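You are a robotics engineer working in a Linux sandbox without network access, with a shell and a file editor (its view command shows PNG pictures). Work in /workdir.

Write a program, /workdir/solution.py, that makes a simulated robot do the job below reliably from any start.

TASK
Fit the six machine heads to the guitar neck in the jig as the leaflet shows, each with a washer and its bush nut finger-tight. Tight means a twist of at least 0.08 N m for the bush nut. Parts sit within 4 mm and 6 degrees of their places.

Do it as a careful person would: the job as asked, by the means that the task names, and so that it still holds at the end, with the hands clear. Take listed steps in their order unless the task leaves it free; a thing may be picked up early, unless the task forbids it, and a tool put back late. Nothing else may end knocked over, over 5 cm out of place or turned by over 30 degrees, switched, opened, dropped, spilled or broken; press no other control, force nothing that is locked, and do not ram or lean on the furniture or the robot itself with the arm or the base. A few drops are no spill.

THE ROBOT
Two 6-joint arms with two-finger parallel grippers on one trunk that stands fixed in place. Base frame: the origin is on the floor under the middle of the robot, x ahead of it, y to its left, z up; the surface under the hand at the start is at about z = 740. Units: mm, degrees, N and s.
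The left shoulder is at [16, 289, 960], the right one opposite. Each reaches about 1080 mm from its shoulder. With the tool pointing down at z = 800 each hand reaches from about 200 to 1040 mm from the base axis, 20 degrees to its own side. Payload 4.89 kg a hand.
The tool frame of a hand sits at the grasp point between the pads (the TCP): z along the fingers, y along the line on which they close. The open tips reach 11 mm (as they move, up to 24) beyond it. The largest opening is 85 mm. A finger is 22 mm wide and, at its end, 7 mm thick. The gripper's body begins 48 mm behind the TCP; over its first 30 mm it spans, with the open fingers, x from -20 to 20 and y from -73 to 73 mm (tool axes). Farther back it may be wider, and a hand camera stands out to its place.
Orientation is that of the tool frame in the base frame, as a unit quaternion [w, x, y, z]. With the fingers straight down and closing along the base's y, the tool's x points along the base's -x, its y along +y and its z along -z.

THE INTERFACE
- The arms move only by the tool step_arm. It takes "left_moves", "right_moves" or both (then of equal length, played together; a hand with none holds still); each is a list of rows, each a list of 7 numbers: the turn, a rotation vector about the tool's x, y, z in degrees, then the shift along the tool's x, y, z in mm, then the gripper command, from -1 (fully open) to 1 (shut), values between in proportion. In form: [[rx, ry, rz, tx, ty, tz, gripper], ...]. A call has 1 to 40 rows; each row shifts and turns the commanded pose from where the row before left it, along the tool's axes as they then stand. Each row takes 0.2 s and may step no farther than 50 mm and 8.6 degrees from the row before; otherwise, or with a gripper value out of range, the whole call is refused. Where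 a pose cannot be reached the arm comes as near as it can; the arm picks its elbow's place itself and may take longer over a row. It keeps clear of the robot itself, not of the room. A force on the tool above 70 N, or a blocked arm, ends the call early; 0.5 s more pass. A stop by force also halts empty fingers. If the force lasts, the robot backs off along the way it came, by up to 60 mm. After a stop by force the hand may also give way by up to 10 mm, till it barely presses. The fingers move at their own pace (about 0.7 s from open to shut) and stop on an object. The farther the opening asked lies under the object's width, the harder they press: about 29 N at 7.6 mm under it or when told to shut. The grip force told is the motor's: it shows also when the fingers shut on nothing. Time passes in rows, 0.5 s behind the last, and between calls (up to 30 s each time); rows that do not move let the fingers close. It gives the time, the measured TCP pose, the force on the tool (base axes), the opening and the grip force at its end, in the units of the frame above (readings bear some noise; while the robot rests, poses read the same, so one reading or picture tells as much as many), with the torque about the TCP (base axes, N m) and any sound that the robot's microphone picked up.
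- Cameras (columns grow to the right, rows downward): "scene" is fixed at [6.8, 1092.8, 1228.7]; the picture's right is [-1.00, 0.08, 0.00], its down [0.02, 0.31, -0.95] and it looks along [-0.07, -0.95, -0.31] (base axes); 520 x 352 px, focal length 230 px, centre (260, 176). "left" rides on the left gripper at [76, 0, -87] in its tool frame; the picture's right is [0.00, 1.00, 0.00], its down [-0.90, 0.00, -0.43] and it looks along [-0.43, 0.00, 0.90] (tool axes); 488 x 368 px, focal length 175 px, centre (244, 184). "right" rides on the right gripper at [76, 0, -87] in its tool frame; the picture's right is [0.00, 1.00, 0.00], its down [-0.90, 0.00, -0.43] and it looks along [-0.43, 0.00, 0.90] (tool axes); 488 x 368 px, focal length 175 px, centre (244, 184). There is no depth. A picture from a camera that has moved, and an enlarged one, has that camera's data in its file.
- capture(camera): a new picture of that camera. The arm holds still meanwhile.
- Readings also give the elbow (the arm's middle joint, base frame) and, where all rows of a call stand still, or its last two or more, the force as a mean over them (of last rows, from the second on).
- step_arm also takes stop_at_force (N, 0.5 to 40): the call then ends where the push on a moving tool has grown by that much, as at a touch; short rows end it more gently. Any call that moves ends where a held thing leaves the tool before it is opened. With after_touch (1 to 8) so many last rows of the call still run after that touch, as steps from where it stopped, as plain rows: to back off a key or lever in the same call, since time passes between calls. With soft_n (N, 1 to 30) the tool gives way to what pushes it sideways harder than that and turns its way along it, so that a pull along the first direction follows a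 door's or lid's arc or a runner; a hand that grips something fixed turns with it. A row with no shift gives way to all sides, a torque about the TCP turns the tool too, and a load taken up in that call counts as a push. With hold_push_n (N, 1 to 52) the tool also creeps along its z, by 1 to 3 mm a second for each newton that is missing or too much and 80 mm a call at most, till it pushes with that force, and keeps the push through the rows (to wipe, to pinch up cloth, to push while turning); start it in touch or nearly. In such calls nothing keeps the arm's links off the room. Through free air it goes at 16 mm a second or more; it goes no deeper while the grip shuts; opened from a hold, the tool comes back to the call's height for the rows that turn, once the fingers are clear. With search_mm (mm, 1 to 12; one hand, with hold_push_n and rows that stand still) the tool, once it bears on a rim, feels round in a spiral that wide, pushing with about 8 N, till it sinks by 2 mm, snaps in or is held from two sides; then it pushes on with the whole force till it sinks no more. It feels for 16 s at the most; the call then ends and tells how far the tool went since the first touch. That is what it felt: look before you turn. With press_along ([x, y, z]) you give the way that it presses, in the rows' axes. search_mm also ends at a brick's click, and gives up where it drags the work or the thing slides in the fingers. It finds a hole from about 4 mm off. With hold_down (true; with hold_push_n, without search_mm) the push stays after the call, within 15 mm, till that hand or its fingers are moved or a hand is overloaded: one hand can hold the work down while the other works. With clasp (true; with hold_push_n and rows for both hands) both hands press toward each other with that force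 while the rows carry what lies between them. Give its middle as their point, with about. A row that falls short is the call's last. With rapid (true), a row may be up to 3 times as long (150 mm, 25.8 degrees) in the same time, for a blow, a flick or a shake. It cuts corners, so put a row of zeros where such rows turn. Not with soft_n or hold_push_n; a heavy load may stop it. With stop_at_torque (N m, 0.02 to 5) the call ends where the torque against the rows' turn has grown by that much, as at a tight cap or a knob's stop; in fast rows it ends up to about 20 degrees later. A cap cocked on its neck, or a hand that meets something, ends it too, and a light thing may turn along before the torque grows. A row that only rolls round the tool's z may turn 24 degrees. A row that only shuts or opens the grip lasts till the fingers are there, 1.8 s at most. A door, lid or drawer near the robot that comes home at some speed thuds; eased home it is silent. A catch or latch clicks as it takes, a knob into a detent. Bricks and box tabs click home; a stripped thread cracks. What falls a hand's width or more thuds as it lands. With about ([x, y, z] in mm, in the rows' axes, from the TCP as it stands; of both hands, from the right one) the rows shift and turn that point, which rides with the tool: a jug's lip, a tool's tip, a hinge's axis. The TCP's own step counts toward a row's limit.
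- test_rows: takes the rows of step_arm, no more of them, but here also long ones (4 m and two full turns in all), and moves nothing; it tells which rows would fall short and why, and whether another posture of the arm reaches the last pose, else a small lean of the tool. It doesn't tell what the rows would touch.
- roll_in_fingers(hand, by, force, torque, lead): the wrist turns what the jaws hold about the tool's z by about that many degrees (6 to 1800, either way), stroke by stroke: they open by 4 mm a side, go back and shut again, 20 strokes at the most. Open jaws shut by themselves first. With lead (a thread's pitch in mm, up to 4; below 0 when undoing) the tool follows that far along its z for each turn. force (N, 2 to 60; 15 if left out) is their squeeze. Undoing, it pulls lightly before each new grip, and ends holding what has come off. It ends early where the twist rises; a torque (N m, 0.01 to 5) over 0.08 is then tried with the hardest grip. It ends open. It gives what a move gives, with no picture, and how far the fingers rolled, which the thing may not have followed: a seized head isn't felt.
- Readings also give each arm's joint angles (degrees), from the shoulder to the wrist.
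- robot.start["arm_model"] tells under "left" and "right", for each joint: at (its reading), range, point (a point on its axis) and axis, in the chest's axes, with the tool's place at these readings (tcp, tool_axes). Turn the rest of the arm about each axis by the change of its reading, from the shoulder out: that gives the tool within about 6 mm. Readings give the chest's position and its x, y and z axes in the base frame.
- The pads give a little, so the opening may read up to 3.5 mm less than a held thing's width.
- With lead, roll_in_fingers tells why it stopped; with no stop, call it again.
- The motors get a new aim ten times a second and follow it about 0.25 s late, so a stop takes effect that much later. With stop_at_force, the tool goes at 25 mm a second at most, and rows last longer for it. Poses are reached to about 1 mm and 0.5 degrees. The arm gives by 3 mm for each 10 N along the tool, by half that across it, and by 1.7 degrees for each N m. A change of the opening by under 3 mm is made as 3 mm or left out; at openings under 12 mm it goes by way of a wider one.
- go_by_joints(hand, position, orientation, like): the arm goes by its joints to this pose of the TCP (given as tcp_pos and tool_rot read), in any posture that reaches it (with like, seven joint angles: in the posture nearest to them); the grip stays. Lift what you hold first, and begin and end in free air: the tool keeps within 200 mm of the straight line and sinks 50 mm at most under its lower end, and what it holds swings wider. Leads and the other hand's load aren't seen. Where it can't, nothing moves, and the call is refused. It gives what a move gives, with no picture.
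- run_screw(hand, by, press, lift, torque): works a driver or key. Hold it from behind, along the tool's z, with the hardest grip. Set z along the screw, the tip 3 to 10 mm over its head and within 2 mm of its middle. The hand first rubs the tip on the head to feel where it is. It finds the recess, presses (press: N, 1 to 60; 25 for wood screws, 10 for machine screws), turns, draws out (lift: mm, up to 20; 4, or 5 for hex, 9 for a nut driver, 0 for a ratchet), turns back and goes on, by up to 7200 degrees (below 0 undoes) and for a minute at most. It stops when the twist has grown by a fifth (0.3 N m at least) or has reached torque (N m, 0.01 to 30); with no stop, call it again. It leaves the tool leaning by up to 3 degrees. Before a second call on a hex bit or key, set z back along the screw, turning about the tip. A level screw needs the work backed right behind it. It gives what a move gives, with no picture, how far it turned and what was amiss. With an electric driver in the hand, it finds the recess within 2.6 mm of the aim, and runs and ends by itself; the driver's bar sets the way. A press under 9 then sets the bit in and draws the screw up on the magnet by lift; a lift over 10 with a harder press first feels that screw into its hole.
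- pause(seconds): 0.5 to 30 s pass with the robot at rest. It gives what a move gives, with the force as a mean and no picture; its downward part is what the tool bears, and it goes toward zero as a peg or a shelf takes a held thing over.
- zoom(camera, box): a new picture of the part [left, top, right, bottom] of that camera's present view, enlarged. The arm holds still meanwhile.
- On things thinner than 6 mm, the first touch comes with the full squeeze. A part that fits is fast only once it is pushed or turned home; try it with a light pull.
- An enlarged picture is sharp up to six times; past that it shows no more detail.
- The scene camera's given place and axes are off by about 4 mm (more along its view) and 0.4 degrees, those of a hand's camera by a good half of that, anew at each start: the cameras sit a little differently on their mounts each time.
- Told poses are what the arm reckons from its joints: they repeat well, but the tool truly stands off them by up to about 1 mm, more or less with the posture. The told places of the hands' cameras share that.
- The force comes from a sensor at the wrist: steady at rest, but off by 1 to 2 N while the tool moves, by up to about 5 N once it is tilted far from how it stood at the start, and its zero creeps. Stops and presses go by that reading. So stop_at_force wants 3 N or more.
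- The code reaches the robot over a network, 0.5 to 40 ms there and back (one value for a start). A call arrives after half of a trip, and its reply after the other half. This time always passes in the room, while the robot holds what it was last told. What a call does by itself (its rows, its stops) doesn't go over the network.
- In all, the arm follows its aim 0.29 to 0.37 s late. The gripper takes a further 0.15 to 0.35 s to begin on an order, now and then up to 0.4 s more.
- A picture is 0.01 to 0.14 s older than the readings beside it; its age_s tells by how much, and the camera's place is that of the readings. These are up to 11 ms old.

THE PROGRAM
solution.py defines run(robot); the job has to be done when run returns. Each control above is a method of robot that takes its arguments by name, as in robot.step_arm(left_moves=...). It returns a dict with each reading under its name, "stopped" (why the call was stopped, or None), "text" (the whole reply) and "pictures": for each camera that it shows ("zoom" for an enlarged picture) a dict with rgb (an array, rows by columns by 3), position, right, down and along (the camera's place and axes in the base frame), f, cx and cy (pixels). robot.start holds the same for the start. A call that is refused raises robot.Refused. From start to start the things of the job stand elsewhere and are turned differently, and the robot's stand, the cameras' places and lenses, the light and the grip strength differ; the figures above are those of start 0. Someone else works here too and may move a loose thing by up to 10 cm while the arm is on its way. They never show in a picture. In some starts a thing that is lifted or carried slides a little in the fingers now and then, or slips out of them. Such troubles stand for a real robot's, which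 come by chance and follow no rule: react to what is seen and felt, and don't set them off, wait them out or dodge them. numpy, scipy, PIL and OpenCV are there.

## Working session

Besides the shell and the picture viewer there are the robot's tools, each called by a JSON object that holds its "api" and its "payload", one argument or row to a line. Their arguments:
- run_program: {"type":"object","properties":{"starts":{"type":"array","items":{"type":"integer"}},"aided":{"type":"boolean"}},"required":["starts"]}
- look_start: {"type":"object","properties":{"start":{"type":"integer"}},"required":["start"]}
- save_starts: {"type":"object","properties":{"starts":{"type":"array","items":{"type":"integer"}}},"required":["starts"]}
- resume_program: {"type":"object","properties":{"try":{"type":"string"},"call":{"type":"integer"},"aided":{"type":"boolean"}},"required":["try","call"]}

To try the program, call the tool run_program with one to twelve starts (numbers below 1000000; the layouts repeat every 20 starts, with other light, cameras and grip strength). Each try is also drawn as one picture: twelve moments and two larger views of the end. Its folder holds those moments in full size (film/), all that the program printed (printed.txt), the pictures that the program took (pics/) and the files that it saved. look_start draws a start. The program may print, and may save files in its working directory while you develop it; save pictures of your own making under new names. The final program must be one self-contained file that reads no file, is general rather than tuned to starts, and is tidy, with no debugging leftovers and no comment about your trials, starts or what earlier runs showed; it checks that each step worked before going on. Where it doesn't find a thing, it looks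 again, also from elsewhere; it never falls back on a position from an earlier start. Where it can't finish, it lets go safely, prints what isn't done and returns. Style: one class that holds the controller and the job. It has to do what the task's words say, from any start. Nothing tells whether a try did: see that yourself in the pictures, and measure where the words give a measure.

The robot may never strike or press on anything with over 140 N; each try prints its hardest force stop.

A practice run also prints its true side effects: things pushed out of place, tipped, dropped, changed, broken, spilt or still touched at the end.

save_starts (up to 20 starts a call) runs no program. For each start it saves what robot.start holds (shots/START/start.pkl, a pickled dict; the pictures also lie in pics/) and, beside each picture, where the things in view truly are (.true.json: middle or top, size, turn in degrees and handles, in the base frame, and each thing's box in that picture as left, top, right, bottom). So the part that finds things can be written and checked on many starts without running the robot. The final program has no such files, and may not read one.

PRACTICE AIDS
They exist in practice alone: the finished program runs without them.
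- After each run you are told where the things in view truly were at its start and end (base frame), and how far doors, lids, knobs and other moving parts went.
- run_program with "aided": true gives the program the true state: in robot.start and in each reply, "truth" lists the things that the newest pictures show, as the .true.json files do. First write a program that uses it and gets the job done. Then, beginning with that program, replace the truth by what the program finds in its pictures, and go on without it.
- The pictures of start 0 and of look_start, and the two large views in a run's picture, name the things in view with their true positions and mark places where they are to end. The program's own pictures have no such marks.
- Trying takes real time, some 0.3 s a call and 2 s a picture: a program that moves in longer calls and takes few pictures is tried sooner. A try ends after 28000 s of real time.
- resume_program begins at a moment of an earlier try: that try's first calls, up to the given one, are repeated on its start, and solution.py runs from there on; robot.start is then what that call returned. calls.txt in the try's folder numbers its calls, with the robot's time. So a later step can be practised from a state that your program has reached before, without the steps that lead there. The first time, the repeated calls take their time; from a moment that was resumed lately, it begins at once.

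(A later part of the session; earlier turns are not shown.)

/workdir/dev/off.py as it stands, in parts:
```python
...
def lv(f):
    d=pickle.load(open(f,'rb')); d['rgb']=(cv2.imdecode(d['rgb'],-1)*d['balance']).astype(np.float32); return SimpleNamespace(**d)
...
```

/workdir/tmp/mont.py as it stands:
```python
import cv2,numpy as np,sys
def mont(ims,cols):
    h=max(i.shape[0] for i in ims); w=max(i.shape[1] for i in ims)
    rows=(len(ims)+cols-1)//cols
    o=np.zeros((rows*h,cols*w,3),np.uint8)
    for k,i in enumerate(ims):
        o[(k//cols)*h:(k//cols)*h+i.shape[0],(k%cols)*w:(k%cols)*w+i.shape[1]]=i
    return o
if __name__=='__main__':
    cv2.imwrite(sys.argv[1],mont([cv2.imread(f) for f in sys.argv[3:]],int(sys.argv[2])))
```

```bash
cd /workdir && cat dev/sheet.py dev/off.py && python dev/sheet.py tmp/s1.png 3 1 runs/061_start36/v108_pick_head.pkl runs/061_start36/v120_survey_heads.pkl runs/061_start36/v122_pick_head.pkl runs/061_start36/v140_survey_heads.pkl runs/061_start36/v142_survey_heads.pkl runs/061_start36/v144_pick_head.pkl && ls runs/060_start12 && python dev/sheet.py tmp/s2.png 3 1 runs/060_start12/v*_run.pkl && cat dev/x2.py && cat runs/060_start12/log.txt | cut -c1-200
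```

```text
exec(open('/workdir/dev/off.py').read())
out,cols,sc=sys.argv[1],int(sys.argv[2]),float(sys.argv[3])
ims=[]
for f in sys.argv[4:]:
    v=lv(f); v.rgb=cv2.resize(v.rgb,None,fx=sc,fy=sc,interpolation=cv2.INTER_AREA); ims.append(u8(v,f.split('/')[-2][:3]+' '+os.path.basename(f)[:-4]))
cv2.imwrite(out,mont(ims,cols))
import sys,pickle,json,glob,os
sys.path.insert(0,'/workdir/tmp')
from mont import mont
for _f in sorted(glob.glob('/workdir/src/[a-m]_*.py')): exec(open(_f).read())
np.set_printoptions(precision=3,suppress=True,linewidth=200)
def mkview(p,tcp=None,mount=np.zeros(6),gain=1):
    U,_,Vt=np.linalg.svd(np.column_stack([p['right'],p['down'],p['along']])); A=U@Vt
    place=np.array(p['position'],float) if tcp is None else np.array(tcp)+A@CAMERA_AXES.T@CAMERA_PLACE
    return remounted(SimpleNamespace(rgb=(p['rgb']*gain).astype(np.float32),f=p['f'],centre=np.array([p['cx'],p['cy']])-0.5,told_place=place,told_axes=A),mount)
def loadv(f,mount=np.zeros(6)):
    p,t=pickle.load(open(f,'rb')); return mkview(p,t[0],mount)
def draw(view,outline,pose,s=1,im=None,col=(0,0,255)):
    if im is None: im=cv2.resize(np.clip(view.rgb[...,::-1],0,255).astype(np.uint8),None,fx=s,fy=s,interpolation=cv2.INTER_CUBIC)
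    eye=(view.place-pose[:3])@turn(*pose[3:]); facing=((eye[:2]-outline[:,:2])*outline[:,2:4]).sum(1)>0
    P=np.column_stack([outline[:,:2],np.where(facing,outline[:,4],outline[:,5])])
    for u in project(view,placed(pose,P)): cv2.circle(im,tuple(int(a) for a in ((u+.5)*s)),1 if s>1 else 0,col,-1)
    return im
def NOTE(*a): pass
def lv(f):
    d=pickle.load(open(f,'rb')); d['rgb']=(cv2.imdecode(d['rgb'],-1)*d['balance']).astype(np.float32); return SimpleNamespace(**d)
def u8(v,name=''):
    im=np.ascontiguousarray(np.clip(v.rgb[...,::-1],0,255).astype(np.uint8)); cv2.putText(im,name,(4,14),0,0.5,(0,255,255),1); return im
calls.txt
film
film.png
log.txt
pics
printed.txt
solution.py
v033_survey_heads.pkl
v035_survey_heads.pkl
v037_pick_head.pkl
v044_seat_head.pkl
v046_pick_head.pkl
v053_seat_head.pkl
v055_pick_head.pkl
v062_seat_head.pkl
v064_pick_head.pkl
v066_pick_head.pkl
v073_seat_head.pkl
v075_pick_head.pkl
v082_seat_head.pkl
v084_survey_heads.pkl
v086_pick_head.pkl
v093_seat_head.pkl
v095_run.pkl
v097_run.pkl
v099_run.pkl

LIMIT = 150
class HeadDropper(Dev):
    shares = [0.9, 0.75, 0.3, 0.6, 0.5, 0.85]
    def seat_head(s, head, nest):
        foot = s.in_hand(head)
        if not s.shares: raise RuntimeError('done')
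        at = drop_on_way(s, nest, s.shares.pop(0), pace=40, wide=12, over=s.jig[2] + HEAD_HEIGHT + 8 + foot[2])
        s.step([STILL] * 3)
        NOTE('DROP', at - s.jig[:3])
        s.arm.opening = OPENING
        s.look_down(np.r_[at[:2], s.bench], s.bench + 90, 200)
        return True
def run(robot):
    j = HeadDropper(robot, '/workdir/runs/021_start12/state_set_up.pkl')
    try: j.fit_heads()
    except RuntimeError as e: NOTE('ENDED', e)
    for y in (-300, -150, 0):
        j.look_down(placed(j.jig, (-70, y, -12)), j.bench + 120, 330)
[77.5 #42] DROP [-40.37   6.01  63.9 ]
[90.9 #51] DROP [-43.74 -75.16  63.35]
[104.0 #60] DROP [ -95.08 -253.58   64.03]
[122.6 #71] DROP [ -43.8  -133.92   63.88]
[140.1 #80] DROP [ -56.51 -255.46   64.4 ]
[156.2 #91] DROP [  7.79 -76.12  63.5 ]
```

View /workdir/tmp/s1.png

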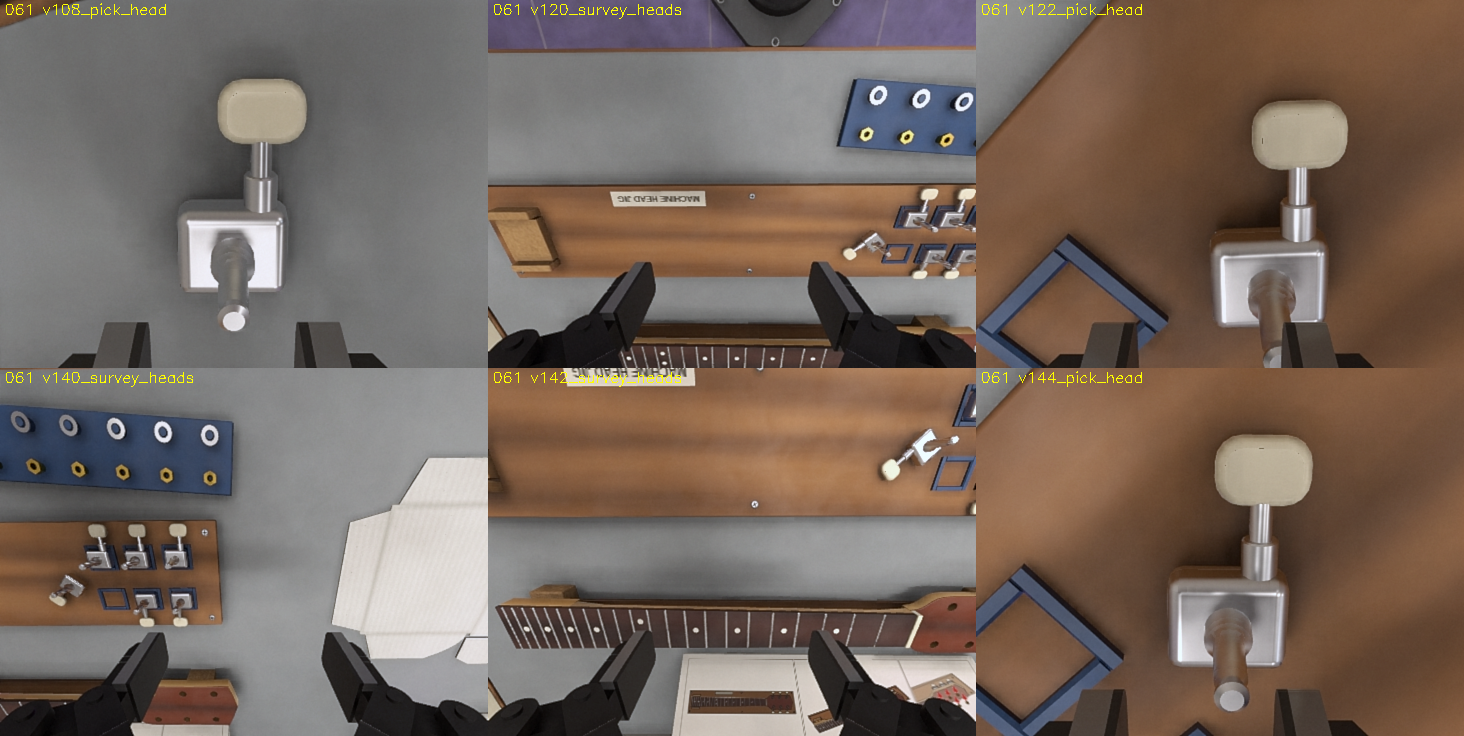

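View /workdir/tmp/s2.png

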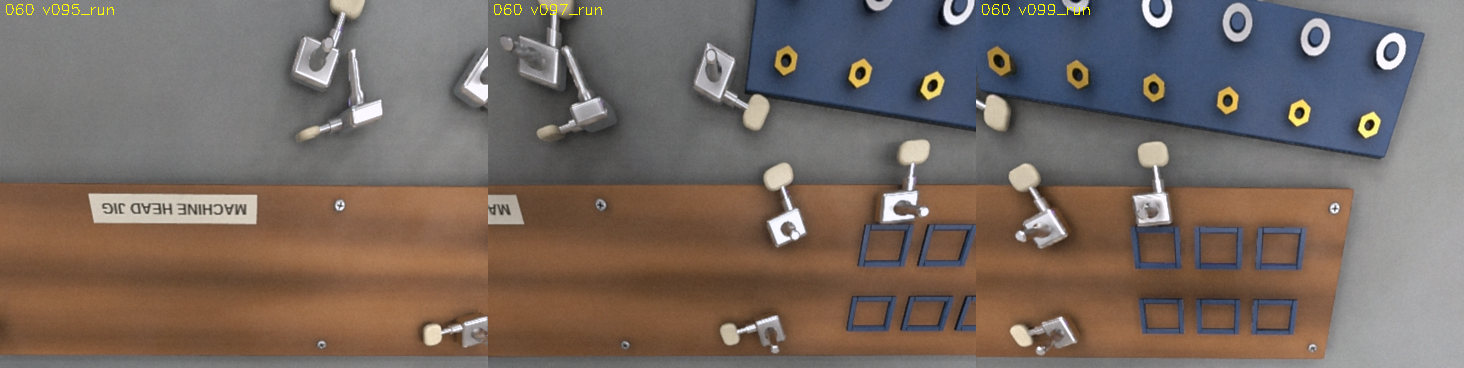

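```bash
cd /workdir && sed -n '/STATE fit_neck/,/STATE fit_washers/p' runs/061_start37/log.txt | cut -c1-200; ls runs/061_start37 | grep -E "v1[5-9]|v2[0-5]" | tr '\n' ' '; cat src/c_rings.py; grep -E "^[0-9]+ |#1[67][0-9]" runs/061_start37/calls.txt | sed -n 165,174p | cut -c1-260
```

```text
[204.3 #126] STATE fit_neck
[212.4 #129] posts [array([0.5, 0. ]), array([ 0.3 , -0.05]), array([0.2 , 0.15]), array([0.5, 0. ]), array([0.65, 0.  ]), array([0.8, 0.2])] [0.86 0.95 0.94 0.92 0.96 0.91]
[214.8 #131] rack [-119.37   29.72   -4.     -4.38   -0.     -0.  ] 0.64 washer 6
[227.4 #139] held [-0.22  0.3   0.  ] 0.73 14.8
[238.4 #149] inspect 2 [-0.22 -0.3 ] 0.97
[249.2 #156] held [ 0.23  0.15 -0.  ] 0.81 14.8
[260.6 #166] inspect 5 [0.22 0.22] 0.96
[267.2 #171] MISHAP place_washer the washer was not gripped [-137.66   10.78    0.8 ] 11.2
[273.8 #176] inspect 1 [-2.32 -0.45] 0.28
[275.7 #178] inspect 4 [-2.62  0.15] 0.25
[277.6 #180] inspect 0 [-2.4  0.3] 0.2
[279.5 #182] inspect 3 [ 1.58 -2.4 ] 0.22
[281.9 #184] rack [-119.43   30.32   -4.     -4.5    -0.     -0.  ] 0.66 washer 4
[295.9 #194] held [-1.05  0.37  0.  ] 0.59 13.9
[309.4 #207] inspect 1 [-0.82  1.58] 0.97
[322.0 #215] held [-0.68  0.15  0.  ] 0.67 14.8
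[332.6 #225] inspect 4 [ 0.75 -0.22] 0.95
[346.2 #234] held [-0.38  0.3  -0.  ] 0.78 14.8
[358.4 #245] inspect 0 [-0.15 -0.38] 0.98
[364.6 #249] MISHAP place_washer the washer was not gripped [-128.56  136.73    0.8 ] 12.1
[368.7 #252] inspect 3 [ 1.8  -2.47] 0.22
[371.0 #254] rack [-119.3    31.12   -4.     -4.52   -0.     -0.  ] 0.73 washer 1
[382.3 #261] held [-0.83  0.22  0.  ] 0.74 13.9
[396.4 #274] inspect 3 [-0.3  -0.67] 0.98
[397.4 #275] STATE fit_washers
v151_pick_ring.pkl v156_bring.pkl v166_inspect.pkl v168_pick_ring.pkl v176_inspect.pkl v178_inspect.pkl v180_inspect.pkl v182_inspect.pkl v184_survey_rack.pkl v186_pick_ring.pkl v194_bring.pkl v207_inspect.pkl v209_pick_ring.pkl v215_bring.pkl v225_inspect.pkl v227_pick_ring.pkl v234_bring.pkl v245_inspect.pkl v247_pick_ring.pkl v252_inspect.pkl v254_survey_rack.pkl v256_pick_ring.pkl 

def best_place(view, outline, guess, half, step, yaws=(0.0,)):
    """The level pose near guess at which an outline best follows the picture's edges, and how well."""
    field = edge_field(view.rgb, max(1.0, 0.6 * step * view.f / np.linalg.norm(guess[:3] - view.place)))
    field = np.dstack([field.real, field.imag]).astype(np.float32)

    def search(place, yaw, half, step):
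        points = outline[:, [0, 1, 5]] @ turn(yaw).T
        along = np.column_stack([-outline[:, 3], outline[:, 2], np.zeros(len(outline))]) @ turn(yaw).T
        run = project(view, place + points + 0.1 * along) - project(view, place + points)
        angle = 2 * np.arctan2(run[:, 0], run[:, 1])
        wanted = -np.column_stack([np.cos(angle), np.sin(angle)])
        steps = [np.arange(-int(h / step + 0.01), int(h / step + 0.01) + 1) * step for h in half]
        places = place + np.stack(np.meshgrid(*steps), -1).reshape(-1, 3)
        score = (np.nan_to_num(sample(view, field, places[:, None] + points)) * wanted).sum(-1).mean(-1)
        return np.r_[places[score.argmax()], yaw, 0, 0], score.max()

    rough = [search(guess[:3], yaw, half, step)[0] for yaw in yaws]
    return max((search(pose[:3], pose[3], np.minimum(half, step), step / 4) for pose in rough), key=lambda fit: fit[1])


POST = np.vstack([circle(2.0, count=32), circle(3.0, (-1.0, -1.0), 32)])


def post_top(view, guess, reach):
    """The middle of a post's top near guess, and how round it looks."""
    top, met = best_place(view, POST, guess, (reach, reach, 0), 0.2)
    return top[:3], met


def hexagon(half, heights):
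    """Flats face along y."""
    side = rectangle((half, half * np.tan(np.pi / 6)), heights)[:8]
    return np.vstack([np.column_stack([side[:, :2] @ spin, side[:, 2:4] @ spin, side[:, 4:]])
                      for spin in (turn(angle)[:2, :2] for angle in range(30, 360, 60))])


# The small parts, from the middle of their top faces. bite is how far the fingertips go below those.
WASHER = SimpleNamespace(name="washer", radii=(4.35, 7.5), width=15.0, height=1.2, bite=4.2, squeeze=12.0, yaws=[0],
                         outline=np.vstack([circle(7.5, (-0.6, 0)), circle(4.35, (-0.6, 0), hollow=True)]))
NUT = SimpleNamespace(name="bush nut", radii=(3.1, 5.8), width=11.0, height=9.5, bite=4.2, squeeze=3.0,
                      yaws=range(-30, 30, 3), outline=np.vstack([hexagon(5.5, (0, 0)), circle(3.1, count=24, hollow=True)]))
PEG_HEIGHT = 17.3           # the top of a washer or nut on its peg, above the bench
FACE = 24.8                 # the seated headstock's face, above the jig
SEATED = 30.4               # a tight nut's top, above the jig
THREAD = 4.5                # its way down from the start of the thread
PITCH = 0.75
TWIST = 0.15                # N m, well over the 0.08 that counts as tight


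def rings_in(view, kind, middle, half, count):
    """The places, level with middle, that look most like a bright washer or nut, each with its score."""
    def pattern(x, y):
        radius = np.hypot(x, y)
        return np.where(radius < 10.5, (radius > kind.radii[0]) & (radius < kind.radii[1]), np.nan)

    flat, cells = plan(view, np.log(view.rgb[..., 0] + 20), middle, half, 0.6)
    return [(score, pose[:3]) for score, pose in best_matches(flat, cells, pattern, (11, 11), [0], count, 12)]
165 260.6 s step_arm
166 260.6 s zoom
167 263.1 s step_arm
168 263.1 s zoom
169 265.0 s step_arm
170 265.8 s step_arm
171 267.2 s step_arm
172 268.3 s step_arm
173 269.5 s step_arm
174 270.9 s step_arm
```

```bash
cd /workdir && for s in 37 38 39; do echo == $s; grep -E "STOP|STATE|MISHAP|stuck|searched|nut " runs/061_start$s/log.txt | cut -c1-170 | sed -n '/fit_washers/,$p'; done
```

```text
== 37
[397.4 #275] STATE fit_washers
[428.3 #300] rack [-119.49   31.22   -4.     -4.55   -0.     -0.  ] 0.75 bush nut 6
[447.1 #313] nut 0 34.88 0.8
[516.0 #340] STOP roll_in_fingers the twist at the wrist rose to the torque asked for
[533.4 #341] nut 0 30.53 0.56
[567.2 #364] nut 1 34.95 0.8
[628.3 #384] STOP roll_in_fingers the twist at the wrist rose to the torque asked for
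[644.6 #385] nut 1 30.37 0.58
[680.6 #408] nut 2 34.87 0.8
[742.6 #426] STOP roll_in_fingers the twist at the wrist rose to the torque asked for
[759.1 #427] nut 2 30.45 0.58
[780.4 #441] nut 3 34.95 0.82
[848.2 #462] STOP roll_in_fingers the twist at the wrist rose to the torque asked for
[866.5 #463] nut 3 30.45 0.58
[902.6 #485] nut 4 35.03 0.83
[968.1 #504] STOP roll_in_fingers the twist at the wrist rose to the torque asked for
[983.9 #505] nut 4 30.45 0.55
[1007.4 #519] nut 5 35.1 0.82
[1074.8 #538] STOP roll_in_fingers the twist at the wrist rose to the torque asked for
[1089.1 #539] nut 5 30.37 0.57
[1090.0 #540] STATE fit_nuts
== 38
[380.9 #242] STATE fit_washers
[399.0 #254] rack [-119.44  -19.15   -4.      2.85   -0.      0.  ] 0.8 bush nut 6
[417.9 #266] nut 0 34.65 0.81
[485.1 #285] STOP roll_in_fingers the twist at the wrist rose to the torque asked for
[510.9 #286] nut 0 30.6 0.6
[546.7 #310] nut 1 34.88 0.82
[612.8 #332] STOP roll_in_fingers the twist at the wrist rose to the torque asked for
[629.4 #333] nut 1 30.6 0.58
[647.3 #346] STOP step_arm stopped in row 1 (left hand): it sank and bears again, or is held from two sides; the commanded pose is now the measured one
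[652.4 #346] searched [ 0.27  0.07 -3.28]
[653.7 #348] nut 2 34.88 0.83
[713.1 #366] STOP roll_in_fingers the twist at the wrist rose to the torque asked for
[729.5 #367] nut 2 30.45 0.61
[761.7 #389] nut 3 34.87 0.83
[837.5 #415] STOP roll_in_fingers the twist at the wrist rose to the torque asked for
[853.6 #416] nut 3 30.6 0.62
[886.6 #438] STOP step_arm stopped in row 1 (left hand): it sank and bears again, or is held from two sides; the commanded pose is now the measured one
[894.1 #438] searched [-0.31  1.08 -2.66]
[895.4 #440] nut 4 34.95 0.84
[965.9 #465] STOP roll_in_fingers the twist at the wrist rose to the torque asked for
[982.1 #466] nut 4 30.67 0.58
[1015.7 #488] STOP step_arm stopped in row 1 (left hand): it sank and bears again, or is held from two sides; the commanded pose is now the measured one
[1023.1 #488] searched [-0.2   0.91 -3.08]
[1024.8 #490] nut 5 34.88 0.83
[1140.0 #509] nut 5 30.75 0.65
[1149.2 #517] STOP roll_in_fingers the twist at the wrist rose to the torque asked for
[1220.2 #518] nut 5 30.45 0.59
[1221.2 #519] STATE fit_nuts
== 39
[406.1 #262] STATE fit_washers
[419.0 #272] rack [-125.91  -14.76   -4.     -2.95   -0.      0.  ] 0.8 bush nut 6
[437.8 #284] nut 0 34.87 0.81
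[503.6 #307] STOP roll_in_fingers the twist at the wrist rose to the torque asked for
[519.9 #308] nut 0 30.6 0.63
[541.1 #322] nut 1 34.8 0.81
[604.1 #343] STOP roll_in_fingers the twist at the wrist rose to the torque asked for
[629.2 #344] nut 1 30.45 0.56
[651.5 #359] nut 2 34.88 0.83
[708.8 #376] STOP roll_in_fingers the twist at the wrist rose to the torque asked for
[724.9 #377] nut 2 30.38 0.57
[747.5 #391] nut 3 34.8 0.8
[814.9 #415] STOP roll_in_fingers the twist at the wrist rose to the torque asked for
[832.8 #416] nut 3 30.52 0.63
[866.3 #439] nut 4 36.0 0.85
[895.7 #459] nut 4 34.87 0.82
[969.2 #484] STOP roll_in_fingers the twist at the wrist rose to the torque asked for
[985.5 #485] nut 4 30.52 0.55
[1015.2 #506] nut 5 34.95 0.84
[1130.6 #526] nut 5 30.83 0.61
[1138.2 #532] STOP roll_in_fingers the twist at the wrist rose to the torque asked for
[1154.2 #533] nut 5 30.38 0.58
[1155.2 #534] STATE fit_nuts
```

```bash
cd /workdir && R=runs/061_start37; python dev/sheet.py tmp/s1.png 3 1 $R/v151_pick_ring.pkl $R/v168_pick_ring.pkl $R/v186_pick_ring.pkl $R/v209_pick_ring.pkl $R/v247_pick_ring.pkl $R/v256_pick_ring.pkl; cat > tmp/q.py <<'E'
exec(open('/workdir/dev/off.py').read())
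for f in sorted(glob.glob('/workdir/runs/061_start3[789]/v*_pick_ring.pkl')):
    v=lv(f)
    if f==sorted(glob.glob('/workdir/runs/061_start3[789]/v*_pick_ring.pkl'))[0]: print(vars(v).keys())
E
python tmp/q.py; cat dev/hook.py
```

```text
dict_keys(['rgb', 'f', 'centre', 'told_axes', 'told_place', 'place', 'axes', 'balance', 'tool', 'jig'])


import pickle, time, sys
np.set_printoptions(precision=2, suppress=True, linewidth=200)
_J = [None]
def NOTE(*a):
    j = _J[0]
    line = ['[%s #%s]' % ((j.reply['time'], j.calls) if j else ('', '')), *[round(float(x), 2) if isinstance(x, (float, np.floating)) else x for x in a]]
    with open('log.txt', 'a') as f: print(*line, file=f)
    if str(a[0]).isupper() and a[0] not in ('STATE', 'TEXT', 'STOP'): print(*line)

class Spy:
    def __init__(s, r, job): s._r = r; s._j = job; s._n = 0
    def __getattr__(s, n):
        a = getattr(s._r, n)
        if n in ('start', 'Refused'): return a
        def f(**k):
            out = a(**k); s._j.calls += 1; s.n = getattr(s, '_n', 0) + 1; s._n = s.n
            if s._n > globals().get('LIMIT', 1500): raise SystemExit('call limit')
            if out.get('stopped') and 'as much as was asked' not in out['stopped']: NOTE('STOP', n, out['stopped'])
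            extra = [l for l in out['text'].split('\n') if not l.startswith(('time', 'left_', 'right_', 'chest', 'right joints', 'left joints', 'stopped'))]
            if extra and n not in ('zoom', 'capture'): NOTE('TEXT', n, ' | '.join(extra))
            return out
        return f

class Dev(MachineHeadFitter):
    def __init__(s, robot, state=None):
        s.calls = 0
        if 'right' not in robot.start.get('pictures', {}) or 'left' not in robot.start['pictures']:
            robot.start['pictures'] = {h: dict(f=175.1, rgb=np.zeros((368, 488, 3))) for h in ('left', 'right')}
        super().__init__(Spy(robot, s)); _J[0] = s
        if state: s.__dict__.update(pickle.load(open(state, 'rb')))
    def view_of(s, picture):
        v = super().view_of(picture)
        who = sys._getframe(2).f_code.co_name
        if who == 'look_down': who = sys._getframe(3).f_code.co_name
        d = dict(vars(v)); d['rgb'] = cv2.imencode('.png', picture['rgb'])[1]; d['balance'] = s.arm.balance; d['tool'] = s.tool(); d['jig'] = s.jig
        pickle.dump(d, open('v%03d_%s.pkl' % (s.calls, who), 'wb'))
        return v
    def save(s, name):
        s.step([STILL])
        NOTE('STATE', name)
        pickle.dump({k: v for k, v in s.__dict__.items() if k not in ('robot', 'reply')}, open('state_%s.pkl' % name, 'wb'))
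```

View /workdir/tmp/s1.png

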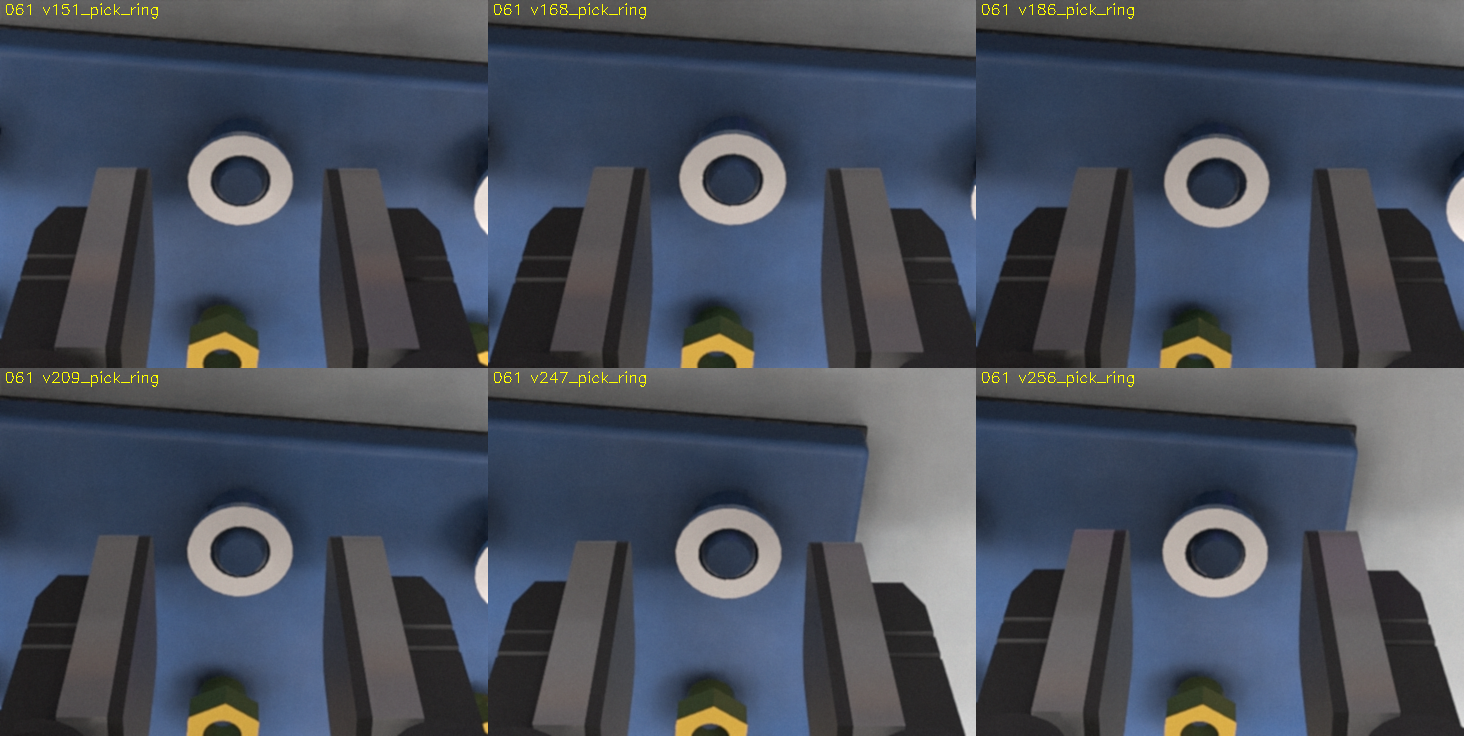

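```bash
cd /workdir && R=runs/061_start37; python dev/sheet.py tmp/s1.png 3 1 $R/v156_bring.pkl $R/v194_bring.pkl $R/v215_bring.pkl $R/v234_bring.pkl $R/v261_bring.pkl $R/v207_inspect.pkl; for d in runs/02[01]_* runs/03*_* runs/061_*; do [ -f $d/log.txt ] && echo $d $(grep "held" $d/log.txt | awk '{print $NF}' | awk '$1>11.5 && $1<16' | tr '\n' ' ') $(grep -c "was not gripped" $d/log.txt); done
```

```text
runs/021_start10 14.8 14.8 14.8 14.8 14.8 14.8 0
runs/021_start11 14.7 14.7 11.7 14.7 14.7 14.4 0
runs/021_start12 14.9 14.9 14.9 14.9 14.9 14.9 0
runs/021_start13 14.8 14.8 14.8 14.8 14.8 14.8 0
runs/021_start14 14.8 14.8 14.8 14.8 14.8 0
runs/021_start8 14.7 14.7 14.7 14.7 14.7 14.7 0
runs/030_start0 0
runs/031_start0 0
runs/032_start11 0
runs/033_start14 0
runs/034_start12 0
runs/035_start8 0
runs/036_start14 7
runs/037_start14 0
runs/038_start13 0
runs/039_start13 0
runs/061_start36 0
runs/061_start37 14.8 14.8 13.9 14.8 14.8 13.9 2
runs/061_start38 14.8 14.8 14.8 14.8 14.8 14.8 0
runs/061_start39 12.0 14.9 14.9 14.9 14.9 14.9 14.9 0
```

View /workdir/tmp/s1.png

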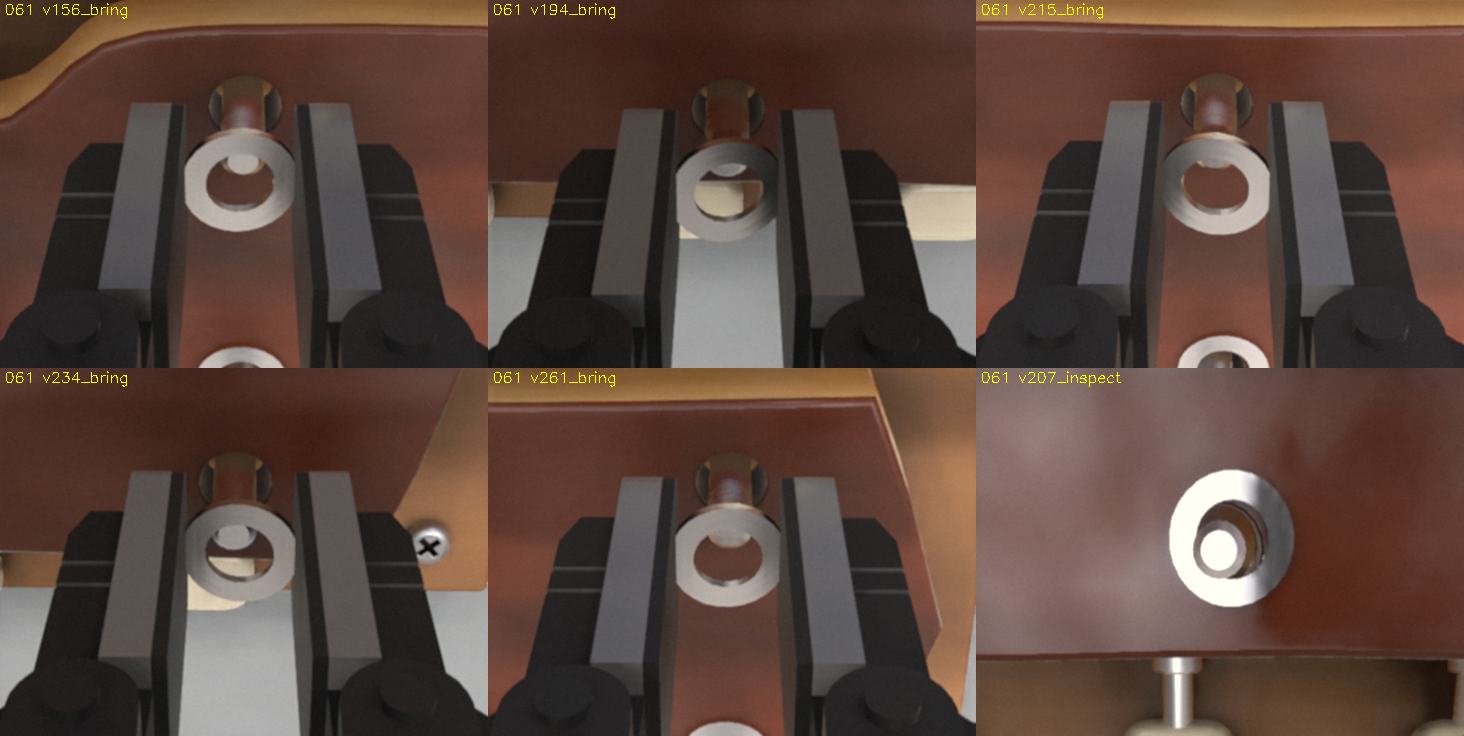

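```bash
cd /workdir && cat src/e_strays.py src/f_ground.py src/d_neck.py; cat dev/d3.py | head -40; cat dev/truth.py
```

```text
# Washers and nuts that have fallen, and may lie or lean anyhow.

def from_above(view, middle, half, step):
    """The view as a camera at the same place would see it that looked straight down."""
    rgb, cells = plan(view, view.rgb, middle, half, step)
    return SimpleNamespace(rgb=rgb, place=view.place, axes=np.array([[0.0, 1, 0], [1, 0, 0], [0, 0, -1]]),
                           f=(view.place[2] - middle[2]) / step, centre=(view.place - cells[0, 0])[[1, 0]] / step)


def washer_likeness(rgb, step):
    """For each cell, how well two concentric ellipses of a washer's size follow the edges round it."""
    field = edge_field(rgb)
    size, best = int(10 / step), 0
    around = np.exp(2j * np.pi * np.arange(40) / 40)
    shapes = [(scale, 1.0, 0) for scale in (0.93, 1.0, 1.07, 1.14)]
    shapes += [(1.0, ratio, way) for ratio in (0.86, 0.72, 0.58, 0.44, 0.3) for way in range(0, 180, 15)]
    for scale, ratio, way in shapes:
        spin = np.exp(1j * np.radians(way))
        out = (ratio * around.real + 1j * around.imag) * spin
        kernel = np.zeros((2 * size + 1, 2 * size + 1), complex)
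        for radius in WASHER.radii:
            at = (around.real + 1j * ratio * around.imag) * spin * radius * scale / step + size * (1 + 1j)
            np.add.at(kernel, (at.real.round().astype(int), at.imag.round().astype(int)), (out / abs(out)) ** 2 / 80)
        score = sum(cv2.filter2D(part(field).astype(np.float32), -1, part(kernel)) for part in (np.real, np.imag))
        best = np.maximum(best, score - 0.15 * (1 - ratio))
    return best


def brass(rgb):
    red, green, blue = np.moveaxis(rgb + 8, -1, 0)
    return np.log(green / blue) - 2 * np.maximum(np.log(red / green), 0.05)


def nut_likeness(rgb, step):
    """For each cell, how much of a nut-sized patch round it is brass."""
    mask = np.clip(np.nan_to_num(brass(rgb)) / 0.15, 0, 1).astype(np.float32)
    return 1.5 * cv2.GaussianBlur(mask, (0, 0), 3.5 / step)


def sightings(views, likeness, middle, half, depth, step):
    """Points round middle on which the views agree, each with its score; the likeliest first."""
    views = [from_above(view, middle, half, step) for view in views]
    maps = [likeness(view.rgb, step).astype(np.float32) for view in views]
    found = []
    for view, image in zip(views, maps):
        peaks = np.argwhere((image == ndimage.maximum_filter(image, int(8 / step))) & (image > 0.4))
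        for ray in rays(view, peaks[:, ::-1]):
            line = view.place + np.outer((middle[2] + np.arange(-depth, depth, 0.25) - view.place[2]) / ray[2], ray)
            scores = np.nan_to_num([sample(*pair, line) for pair in zip(views, maps)]).mean(0)
            found.append((scores.max(), line[scores.argmax()]))
    found.sort(key=lambda pair: -pair[0])
    return [pair for i, pair in enumerate(found) if all(np.linalg.norm((pair[1] - other)[:2]) > 6 for _, other in found[:i])]


# A nut's three ways of resting, from the ground under its head; on its side, the sleeve points along -x.
RESTS = {
    "upright": (NUT.outline + [0, 0, 0, 0, NUT.height, NUT.height], NUT.yaws),
    "upside down": (np.vstack([hexagon(5.5, (4.4, 4.4)), circle(4.0, (9.5, 9.5), 24), circle(3.1, (9.5, 9.5), 24)]), NUT.yaws),
    "on its side": (np.vstack([rectangle((2.2, 3.2), (11, 11)), rectangle((2.2, 6.35), (5.5, 5.5))[16:],
                               rectangle((2.55, 4.0), (5.5, 5.5), (-4.75, 0))[16:],
                               rectangle((2.55, 4.0), (8.5, 8.5), (-4.75, 0))[8:16]]), range(0, 360, 6))}
LIKENESS = {WASHER.name: washer_likeness, NUT.name: nut_likeness}


# The ground that a fallen part may lie on. Levels are heights above the bench.
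FRONT = -195.0              # the bench's front edge, from the jig
JIG_EDGE = 64.5
NOSE = 75.0                 # the headstock's pointed end
RACK_HALF = (30.0, 125.0)   # the peg board
RACK_HEIGHT = 8.0
PEGS = np.array([[x, y, 0.0] for x in (-17.0, 17.0) for y in range(-105, 106, 42)])


def within(pose, points):
    """The x and y of points in a part's frame."""
    return np.moveaxis((points[..., :2] - pose[:2]) @ turn(pose[3])[:2, :2], -1, 0)


def rack_in(view, middle):
    """The peg board's pose, on its top, and how well it matches."""
    def pattern(x, y):
        edge = np.maximum(np.abs(x) - RACK_HALF[0], np.abs(y) - RACK_HALF[1])
        return np.where(edge < 8, edge < 0, np.nan)

    blue = blueness(cv2.GaussianBlur(view.rgb, (0, 0), 0.6))
    flat, cells = plan(view, np.clip(blue, 0, 0.2), middle, (150, 280), 2.0)
    score, rack = best_matches(flat, cells, pattern, (100, 140), range(-30, 31, 3))[0]
    return fit(view, blue, rectangle(RACK_HALF, (0, 0), count=24), rack, (6, 4, 2), FLAT)[0], score


def ground_map(jig, rack, rings):
    """The top of whatever stands on the bench, in cells of a millimetre; rings are washers and nuts in place."""
    cells = np.moveaxis(np.mgrid[-230:150, -350:320], 0, -1) + jig[:2].round()
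    (x, y), (across, along) = within(jig, cells), within(rack, cells)
    neck = np.abs(x) < np.interp(y, (-350, -78, -58, 63, NOSE), (25, 22, 39, 39, 0))
    floor = np.select([neck & (y < -85), neck, (np.abs(x) < JIG_EDGE) & (y < 88),
                       (np.abs(across) < RACK_HALF[0]) & (np.abs(along) < RACK_HALF[1]), x > FRONT],
                      [JIG_HEIGHT + FACE + BOARD, JIG_HEIGHT + FACE, JIG_HEIGHT, RACK_HEIGHT, 0.0], -BENCH)
    beside_key = np.abs(wrap(y + KEY[1] * np.sign(x), 43))
    height = floor + 9.5 * (~neck & (np.abs(y) < 64) & (np.abs(x) < 63) & (beside_key < np.where(np.abs(x) > 48, 9, 3)))
    discs = [(at, 7.5 if within(rack, at)[0] < 0 else 6.4, 9.3 if within(jig, at)[0] < -JIG_EDGE else 5.0) for at in rings]
    discs += [(placed(rack, at), 5.5 if at[0] < 0 else 2.5, 9.3) for at in PEGS] + [(at, 3.2, 13.2) for at in placed(jig, GRID)]
    for at, radius, rise in discs:
        height = np.where(np.linalg.norm(cells - at[:2], axis=-1) < radius, floor + rise, height)
    return SimpleNamespace(cells=cells, floor=floor, height=height, bench=jig[2] - JIG_HEIGHT, jig=jig, rack=rack)


def lookup(ground, layer, points):
    index = np.clip(np.round(points[..., :2] - ground.cells[0, 0]).astype(int), 0, np.array(layer.shape) - 1)
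    return layer[index[..., 0], index[..., 1]]


def level_under(ground, part):
    """The level that a part rests on."""
    near = lookup(ground, ground.floor, part[:2] + circle(3.0)[:, :2])
    return max(near[near < part[2] - ground.bench + 2.5], default=near.min())


def under_fingers(ground, places, yaw, opening=0.0, margin=0.8):
    """The level at which the fingertips come to rest when they are lowered at these places."""
    levels = []
    for wide, thick, above in FINGER:
        half = np.array([wide, opening / 2 + thick]) + margin
        points = half * np.stack(np.meshgrid(*[np.linspace(-1, 1, 11)] * 2), -1).reshape(-1, 2)
        levels.append(lookup(ground, ground.height, places[..., None, :2] + points @ turn(yaw)[:2, :2].T).max(-1) - above)
    return np.max(levels, axis=0)


def way(yaw):
    return turn(yaw)[:, 0]


def holds(ground, level, reach):
    """The offsets and yaws at which the shut fingertips can bear on a small part."""
    square = (ground.rack if level == RACK_HEIGHT else ground.jig)[3]
    return [(turn(yaw) @ [x, y, 0], yaw) for yaw in (square, square + 90)
            for x in np.linspace(-reach, reach, 13) for y in (0, -3, 3, -6, 6)]


def open_bench(ground, x, margin):
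    """A place on the bench, margin beyond the ends of the jig and of the peg board."""
    return placed(ground.jig, (x, max(within(ground.jig, ground.rack)[1], 0) + RACK_HALF[1] + margin, -JIG_HEIGHT))


def way_off_board(across, along):
    """The direction on the peg board in which a washer has the freest run past the pegs."""
    def room(yaw):
        ahead, aside = within(np.r_[across, along, 0, yaw], PEGS)
        return np.min(np.abs(aside[ahead > 0]) / np.where(PEGS[ahead > 0, 0] < 0, 13.0, 11.5), initial=1.05)

    return max((90, 180, 0), key=room)


def landings(ground, level):
    """The places on lower ground where a washer that is slid off a level can come to lie flat."""
    return ground.cells[(ndimage.distance_transform_edt(ground.height >= 0) > 14)
                        & (ndimage.distance_transform_edt(ground.height < level) > 9.5)]


def next_slide(ground, level, start, goals):
    """A straight slide that takes a part toward the nearest goal: its shift, and the fingers' offset and yaw."""
    lowest = min(level, lookup(ground, ground.height, goals).min())
    room, inside, on, off = (ndimage.distance_transform_edt(cells) for cells in (
        ground.height <= level, ground.height >= max(0, lowest), ground.height >= level, ground.height < level))
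    toll = 2 + (np.maximum(0, 12.5 - room) ** 2 + np.maximum(0, 14 - inside) ** 2) / 3
    toll = np.where((room > 0) & (inside > 2), toll, 1e4)[::2, ::2]
    togo = np.full(toll.shape, 1e4)
    togo[tuple(((goals[:, :2] - ground.cells[0, 0]) // 2).astype(int).T)] = 0
    for _ in range(400):
        beside = np.minimum(cv2.erode(togo, np.uint8([[0, 1, 0], [1, 1, 1], [0, 1, 0]])) + toll,
                            cv2.erode(togo, np.ones((3, 3), np.uint8)) + 1.4 * toll)
        togo = np.minimum(togo, beside)
    togo = np.where((on > 3) | (off > 8), np.kron(togo, np.ones((2, 2))), 1e4)
    lengths, options = np.arange(64 if level == 0 else 30), []
    for yaw in ground.jig[3] + np.arange(0, 360, 15):
        path = start + np.outer(lengths, way(yaw))
        free = lookup(ground, room, path) > min(8.0, lookup(ground, room, start) - 0.5)
        free &= lookup(ground, inside, path) > min(10.0, lookup(ground, inside, start) - 0.5)
        path = path[np.logical_and.accumulate(free)]
        for offset, finger_yaw in holds(ground, level, 15) if len(path) > 4 else []:
            good = np.all([under_fingers(ground, path + offset, finger_yaw, 0, margin) == level for margin in (1.3, -3)], axis=0)
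            costs = np.where(np.logical_and.accumulate(good), lookup(ground, togo, path) + 0.2 * lengths[:len(path)], np.inf)
            end = 4 + costs[4:].argmin()
            by = path[end] - start
            options.append((costs[end] + 4 * np.linalg.norm(offset + 0.07 * by), by, offset, finger_yaw))
    return best_stroke([option for option in options if option[0] < 1e4])


def best_stroke(options):
    if not options:
        raise RuntimeError("a fallen part lies where the fingers cannot get at it")
    return min(options, key=lambda option: option[0])[1:]


def free_grasp(ground, level, part):
    """A place and yaw at which the open fingertips get round a part and well below its middle, or None."""
    middle = part[2] - ground.bench
    for margin, depth in ((3.0, 7), (1.8, 7), (1.8, 3), (0.6, 3)):
        low = max(middle - depth, level + 1)
        for offset in (0, 3, -3, 6, -6, 8, -8):
            yaws = [yaw for yaw in range(0, 180, 10) if under_fingers(ground, part + offset * way(yaw), yaw, 18.0, margin) < low]
            if yaws:
                yaw = min(yaws, key=lambda yaw: sum(abs(wrap(yaw - other, 180)) for other in yaws))
                return part + offset * way(yaw) + [0, 0, low - middle], yaw
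    return None


def way_out(ground, level, part, height):
    """A stroke that rakes a part of that height toward open ground: its shift, and the fingers' offset and yaw."""
    room = ndimage.distance_transform_edt(ground.height <= level)
    paths = [part + np.outer(np.arange(15), way(ground.jig[3] + yaw)) for yaw in range(0, 360, 15)]
    return best_stroke([(np.linalg.norm(offset) / 4 - lookup(ground, room, path).mean(), path[-1] - part, offset, yaw)
                        for path in paths for offset, yaw in holds(ground, level, 9)
                        if under_fingers(ground, path + offset, yaw).max() < level + height])


def lying(yaw, lean=75):
    """The axes of a hand that lies nearly level, with its wrist toward yaw and its camera on the robot's side."""
    return turn(yaw, lean) @ turn(-90 * np.sign(yaw)) @ DOWN


# The ways that such a hand's wrist points at the headstock's end and at the bench's edge: the forearm then stays high.
AT_NOSE, AT_FRONT = 75.0, -105.0


# The neck, from the middle of its holes on the headstock's face; +y is toward its tip.
BOARD = 10.8                # the fingerboard, above that face
FRETS = -89.0 - 628.0 * (1 - 0.5 ** (np.arange(23) / 12))
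DOTS = [(0.0, (FRETS[n - 1] + FRETS[n]) / 2) for n in (3, 5, 7, 9, 15, 17, 19, 21)]
BALANCE = np.array([0.0, -247.0, BOARD])
HEEL = np.array([0.0, -490.0, BOARD])
HOLES = np.vstack([circle(5.2, count=24, at=at, hollow=True) for at in GRID])
FINGERBOARD = np.vstack([circle(3.2, (BOARD, BOARD), 32, at) for at in DOTS]
                        + [rectangle((17.0, 1.1), (BOARD + 0.5, BOARD + 0.5), (0, y))[16:] for y in FRETS[1:]])


def holes_pattern(x, y):
    edge = np.hypot(np.abs(x) - 26, y - 43 * np.clip(np.round(y / 43), -1, 1))
    return np.where(edge < 10, edge > 5.2, np.nan)


def fingerboard_pattern(x, y):
    """The fingerboard round its balance point."""
    y = y + BALANCE[1]
    dots = np.min([np.hypot(x, y - at[1]) for at in DOTS], axis=0) < 3.5
    frets = np.min(np.abs(y[..., None] - FRETS), axis=-1) < 1.5
    return np.where((np.abs(x) < 17) & (np.abs(y - BALANCE[1]) < 140), 2 * dots + frets, np.nan)


def redness(rgb):
    return rgb[..., 0] - rgb[..., 1]


def fit_fingerboard(view, pose, stretch, reaches):
    """Fits the neck by the frets and dots between two stations along it."""
    outline = FINGERBOARD[(FINGERBOARD[:, 1] > stretch[0]) & (FINGERBOARD[:, 1] < stretch[1])]
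    middle = np.array([0.0, np.mean(stretch), BOARD])
    local, met = fit(view, view.rgb[..., 1], outline - [0, middle[1], 0, 0, BOARD, BOARD],
                     np.r_[placed(pose, middle), pose[3:]], reaches, (0, 0, 0.02, 0, FIXED, 0.05))
    return np.r_[placed(local, -middle), local[3:]], met

def drop_on_way(j, top, share, pace=15, wide=7, over=None):
    """Carries the held part toward top and opens the fingers at that share of the level leg."""
    over = over or j.clear
    here = j.tool()[0]
    j.move((np.r_[here[:2], over], j.yaw()), pace=pace, rest=0)
    a, b = j.tool()[0], np.r_[top[:2], over]
    n = int(np.ceil(np.linalg.norm(b - a) / pace))
    k = int(round(share * n))
    rows = j.rows_through([(a + (b - a) * i / n, j.tool()[1]) for i in range(1, min(n, k + 2) + 1)])
    g0 = 1 - 2 * j.arm.opening / OPENING
    j.arm.opening = float(j.reading('gripper_width') + wide); g1 = 1 - 2 * j.arm.opening / OPENING
    moves = [[*map(float, r), g1 if i >= k - 2 else g0] for i, r in enumerate(rows)] + [[0] * 6 + [g1]] * 2
    j.reply = j.robot.step_arm(**{j.arm.name + '_moves': moves})
    return a + (b - a) * k / n

class Dropper(Dev):
    """Lets each part that comes fresh from a peg go on the way to its post."""
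    plan = []
    fresh = False
    def next_ring(s, kind, bare):
        r = super().next_ring(kind, bare); s.fresh = r is not None
        if r is not None and not s.plan: raise RuntimeError('plan done')
        return r
    def bring(s, kind, point, top):
        share = s.plan.pop(0) if s.fresh and s.plan else None
        if isinstance(share, tuple):
            frame, x, y, level = share
            at = np.r_[placed(s.jig if frame == 'jig' else s.rack, (x, y, 0))[:2], s.bench + level + 3]
            s.travel(at, 0, pace=CARRY); s.grip(s.reading('gripper_width') + 5)
            NOTE('DROP', kind.name, at - s.jig[:3])
            raise Mishap('the held thing left the tool')
        if share is not None:
            at = drop_on_way(s, top, share)
            NOTE('DROP', kind.name, at - s.jig[:3])
            raise Mishap('the held thing left the tool')
        return super().bring(kind, point, top)
    def survey_rack(s, kind):
        s.rack = super().survey_rack(kind); return s.rack
    def inspect(s, i):

def TRUTH(j, at, tag=''):
    out = j.robot.capture(camera=j.arm.name)
    t = out.get('truth') or []
    if isinstance(t, dict): t = t.get('things', [])
    for x in t:
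        c = np.array(x.get('centre', x.get('middle', [0, 0, 0])), float)
        if np.linalg.norm(c[:2] - at[:2]) < 17 and 'neck' not in x['name']:
            NOTE('   TRUTH', tag, x['name'], c - j.jig[:3], x.get('yaw'), x.get('size'))
```

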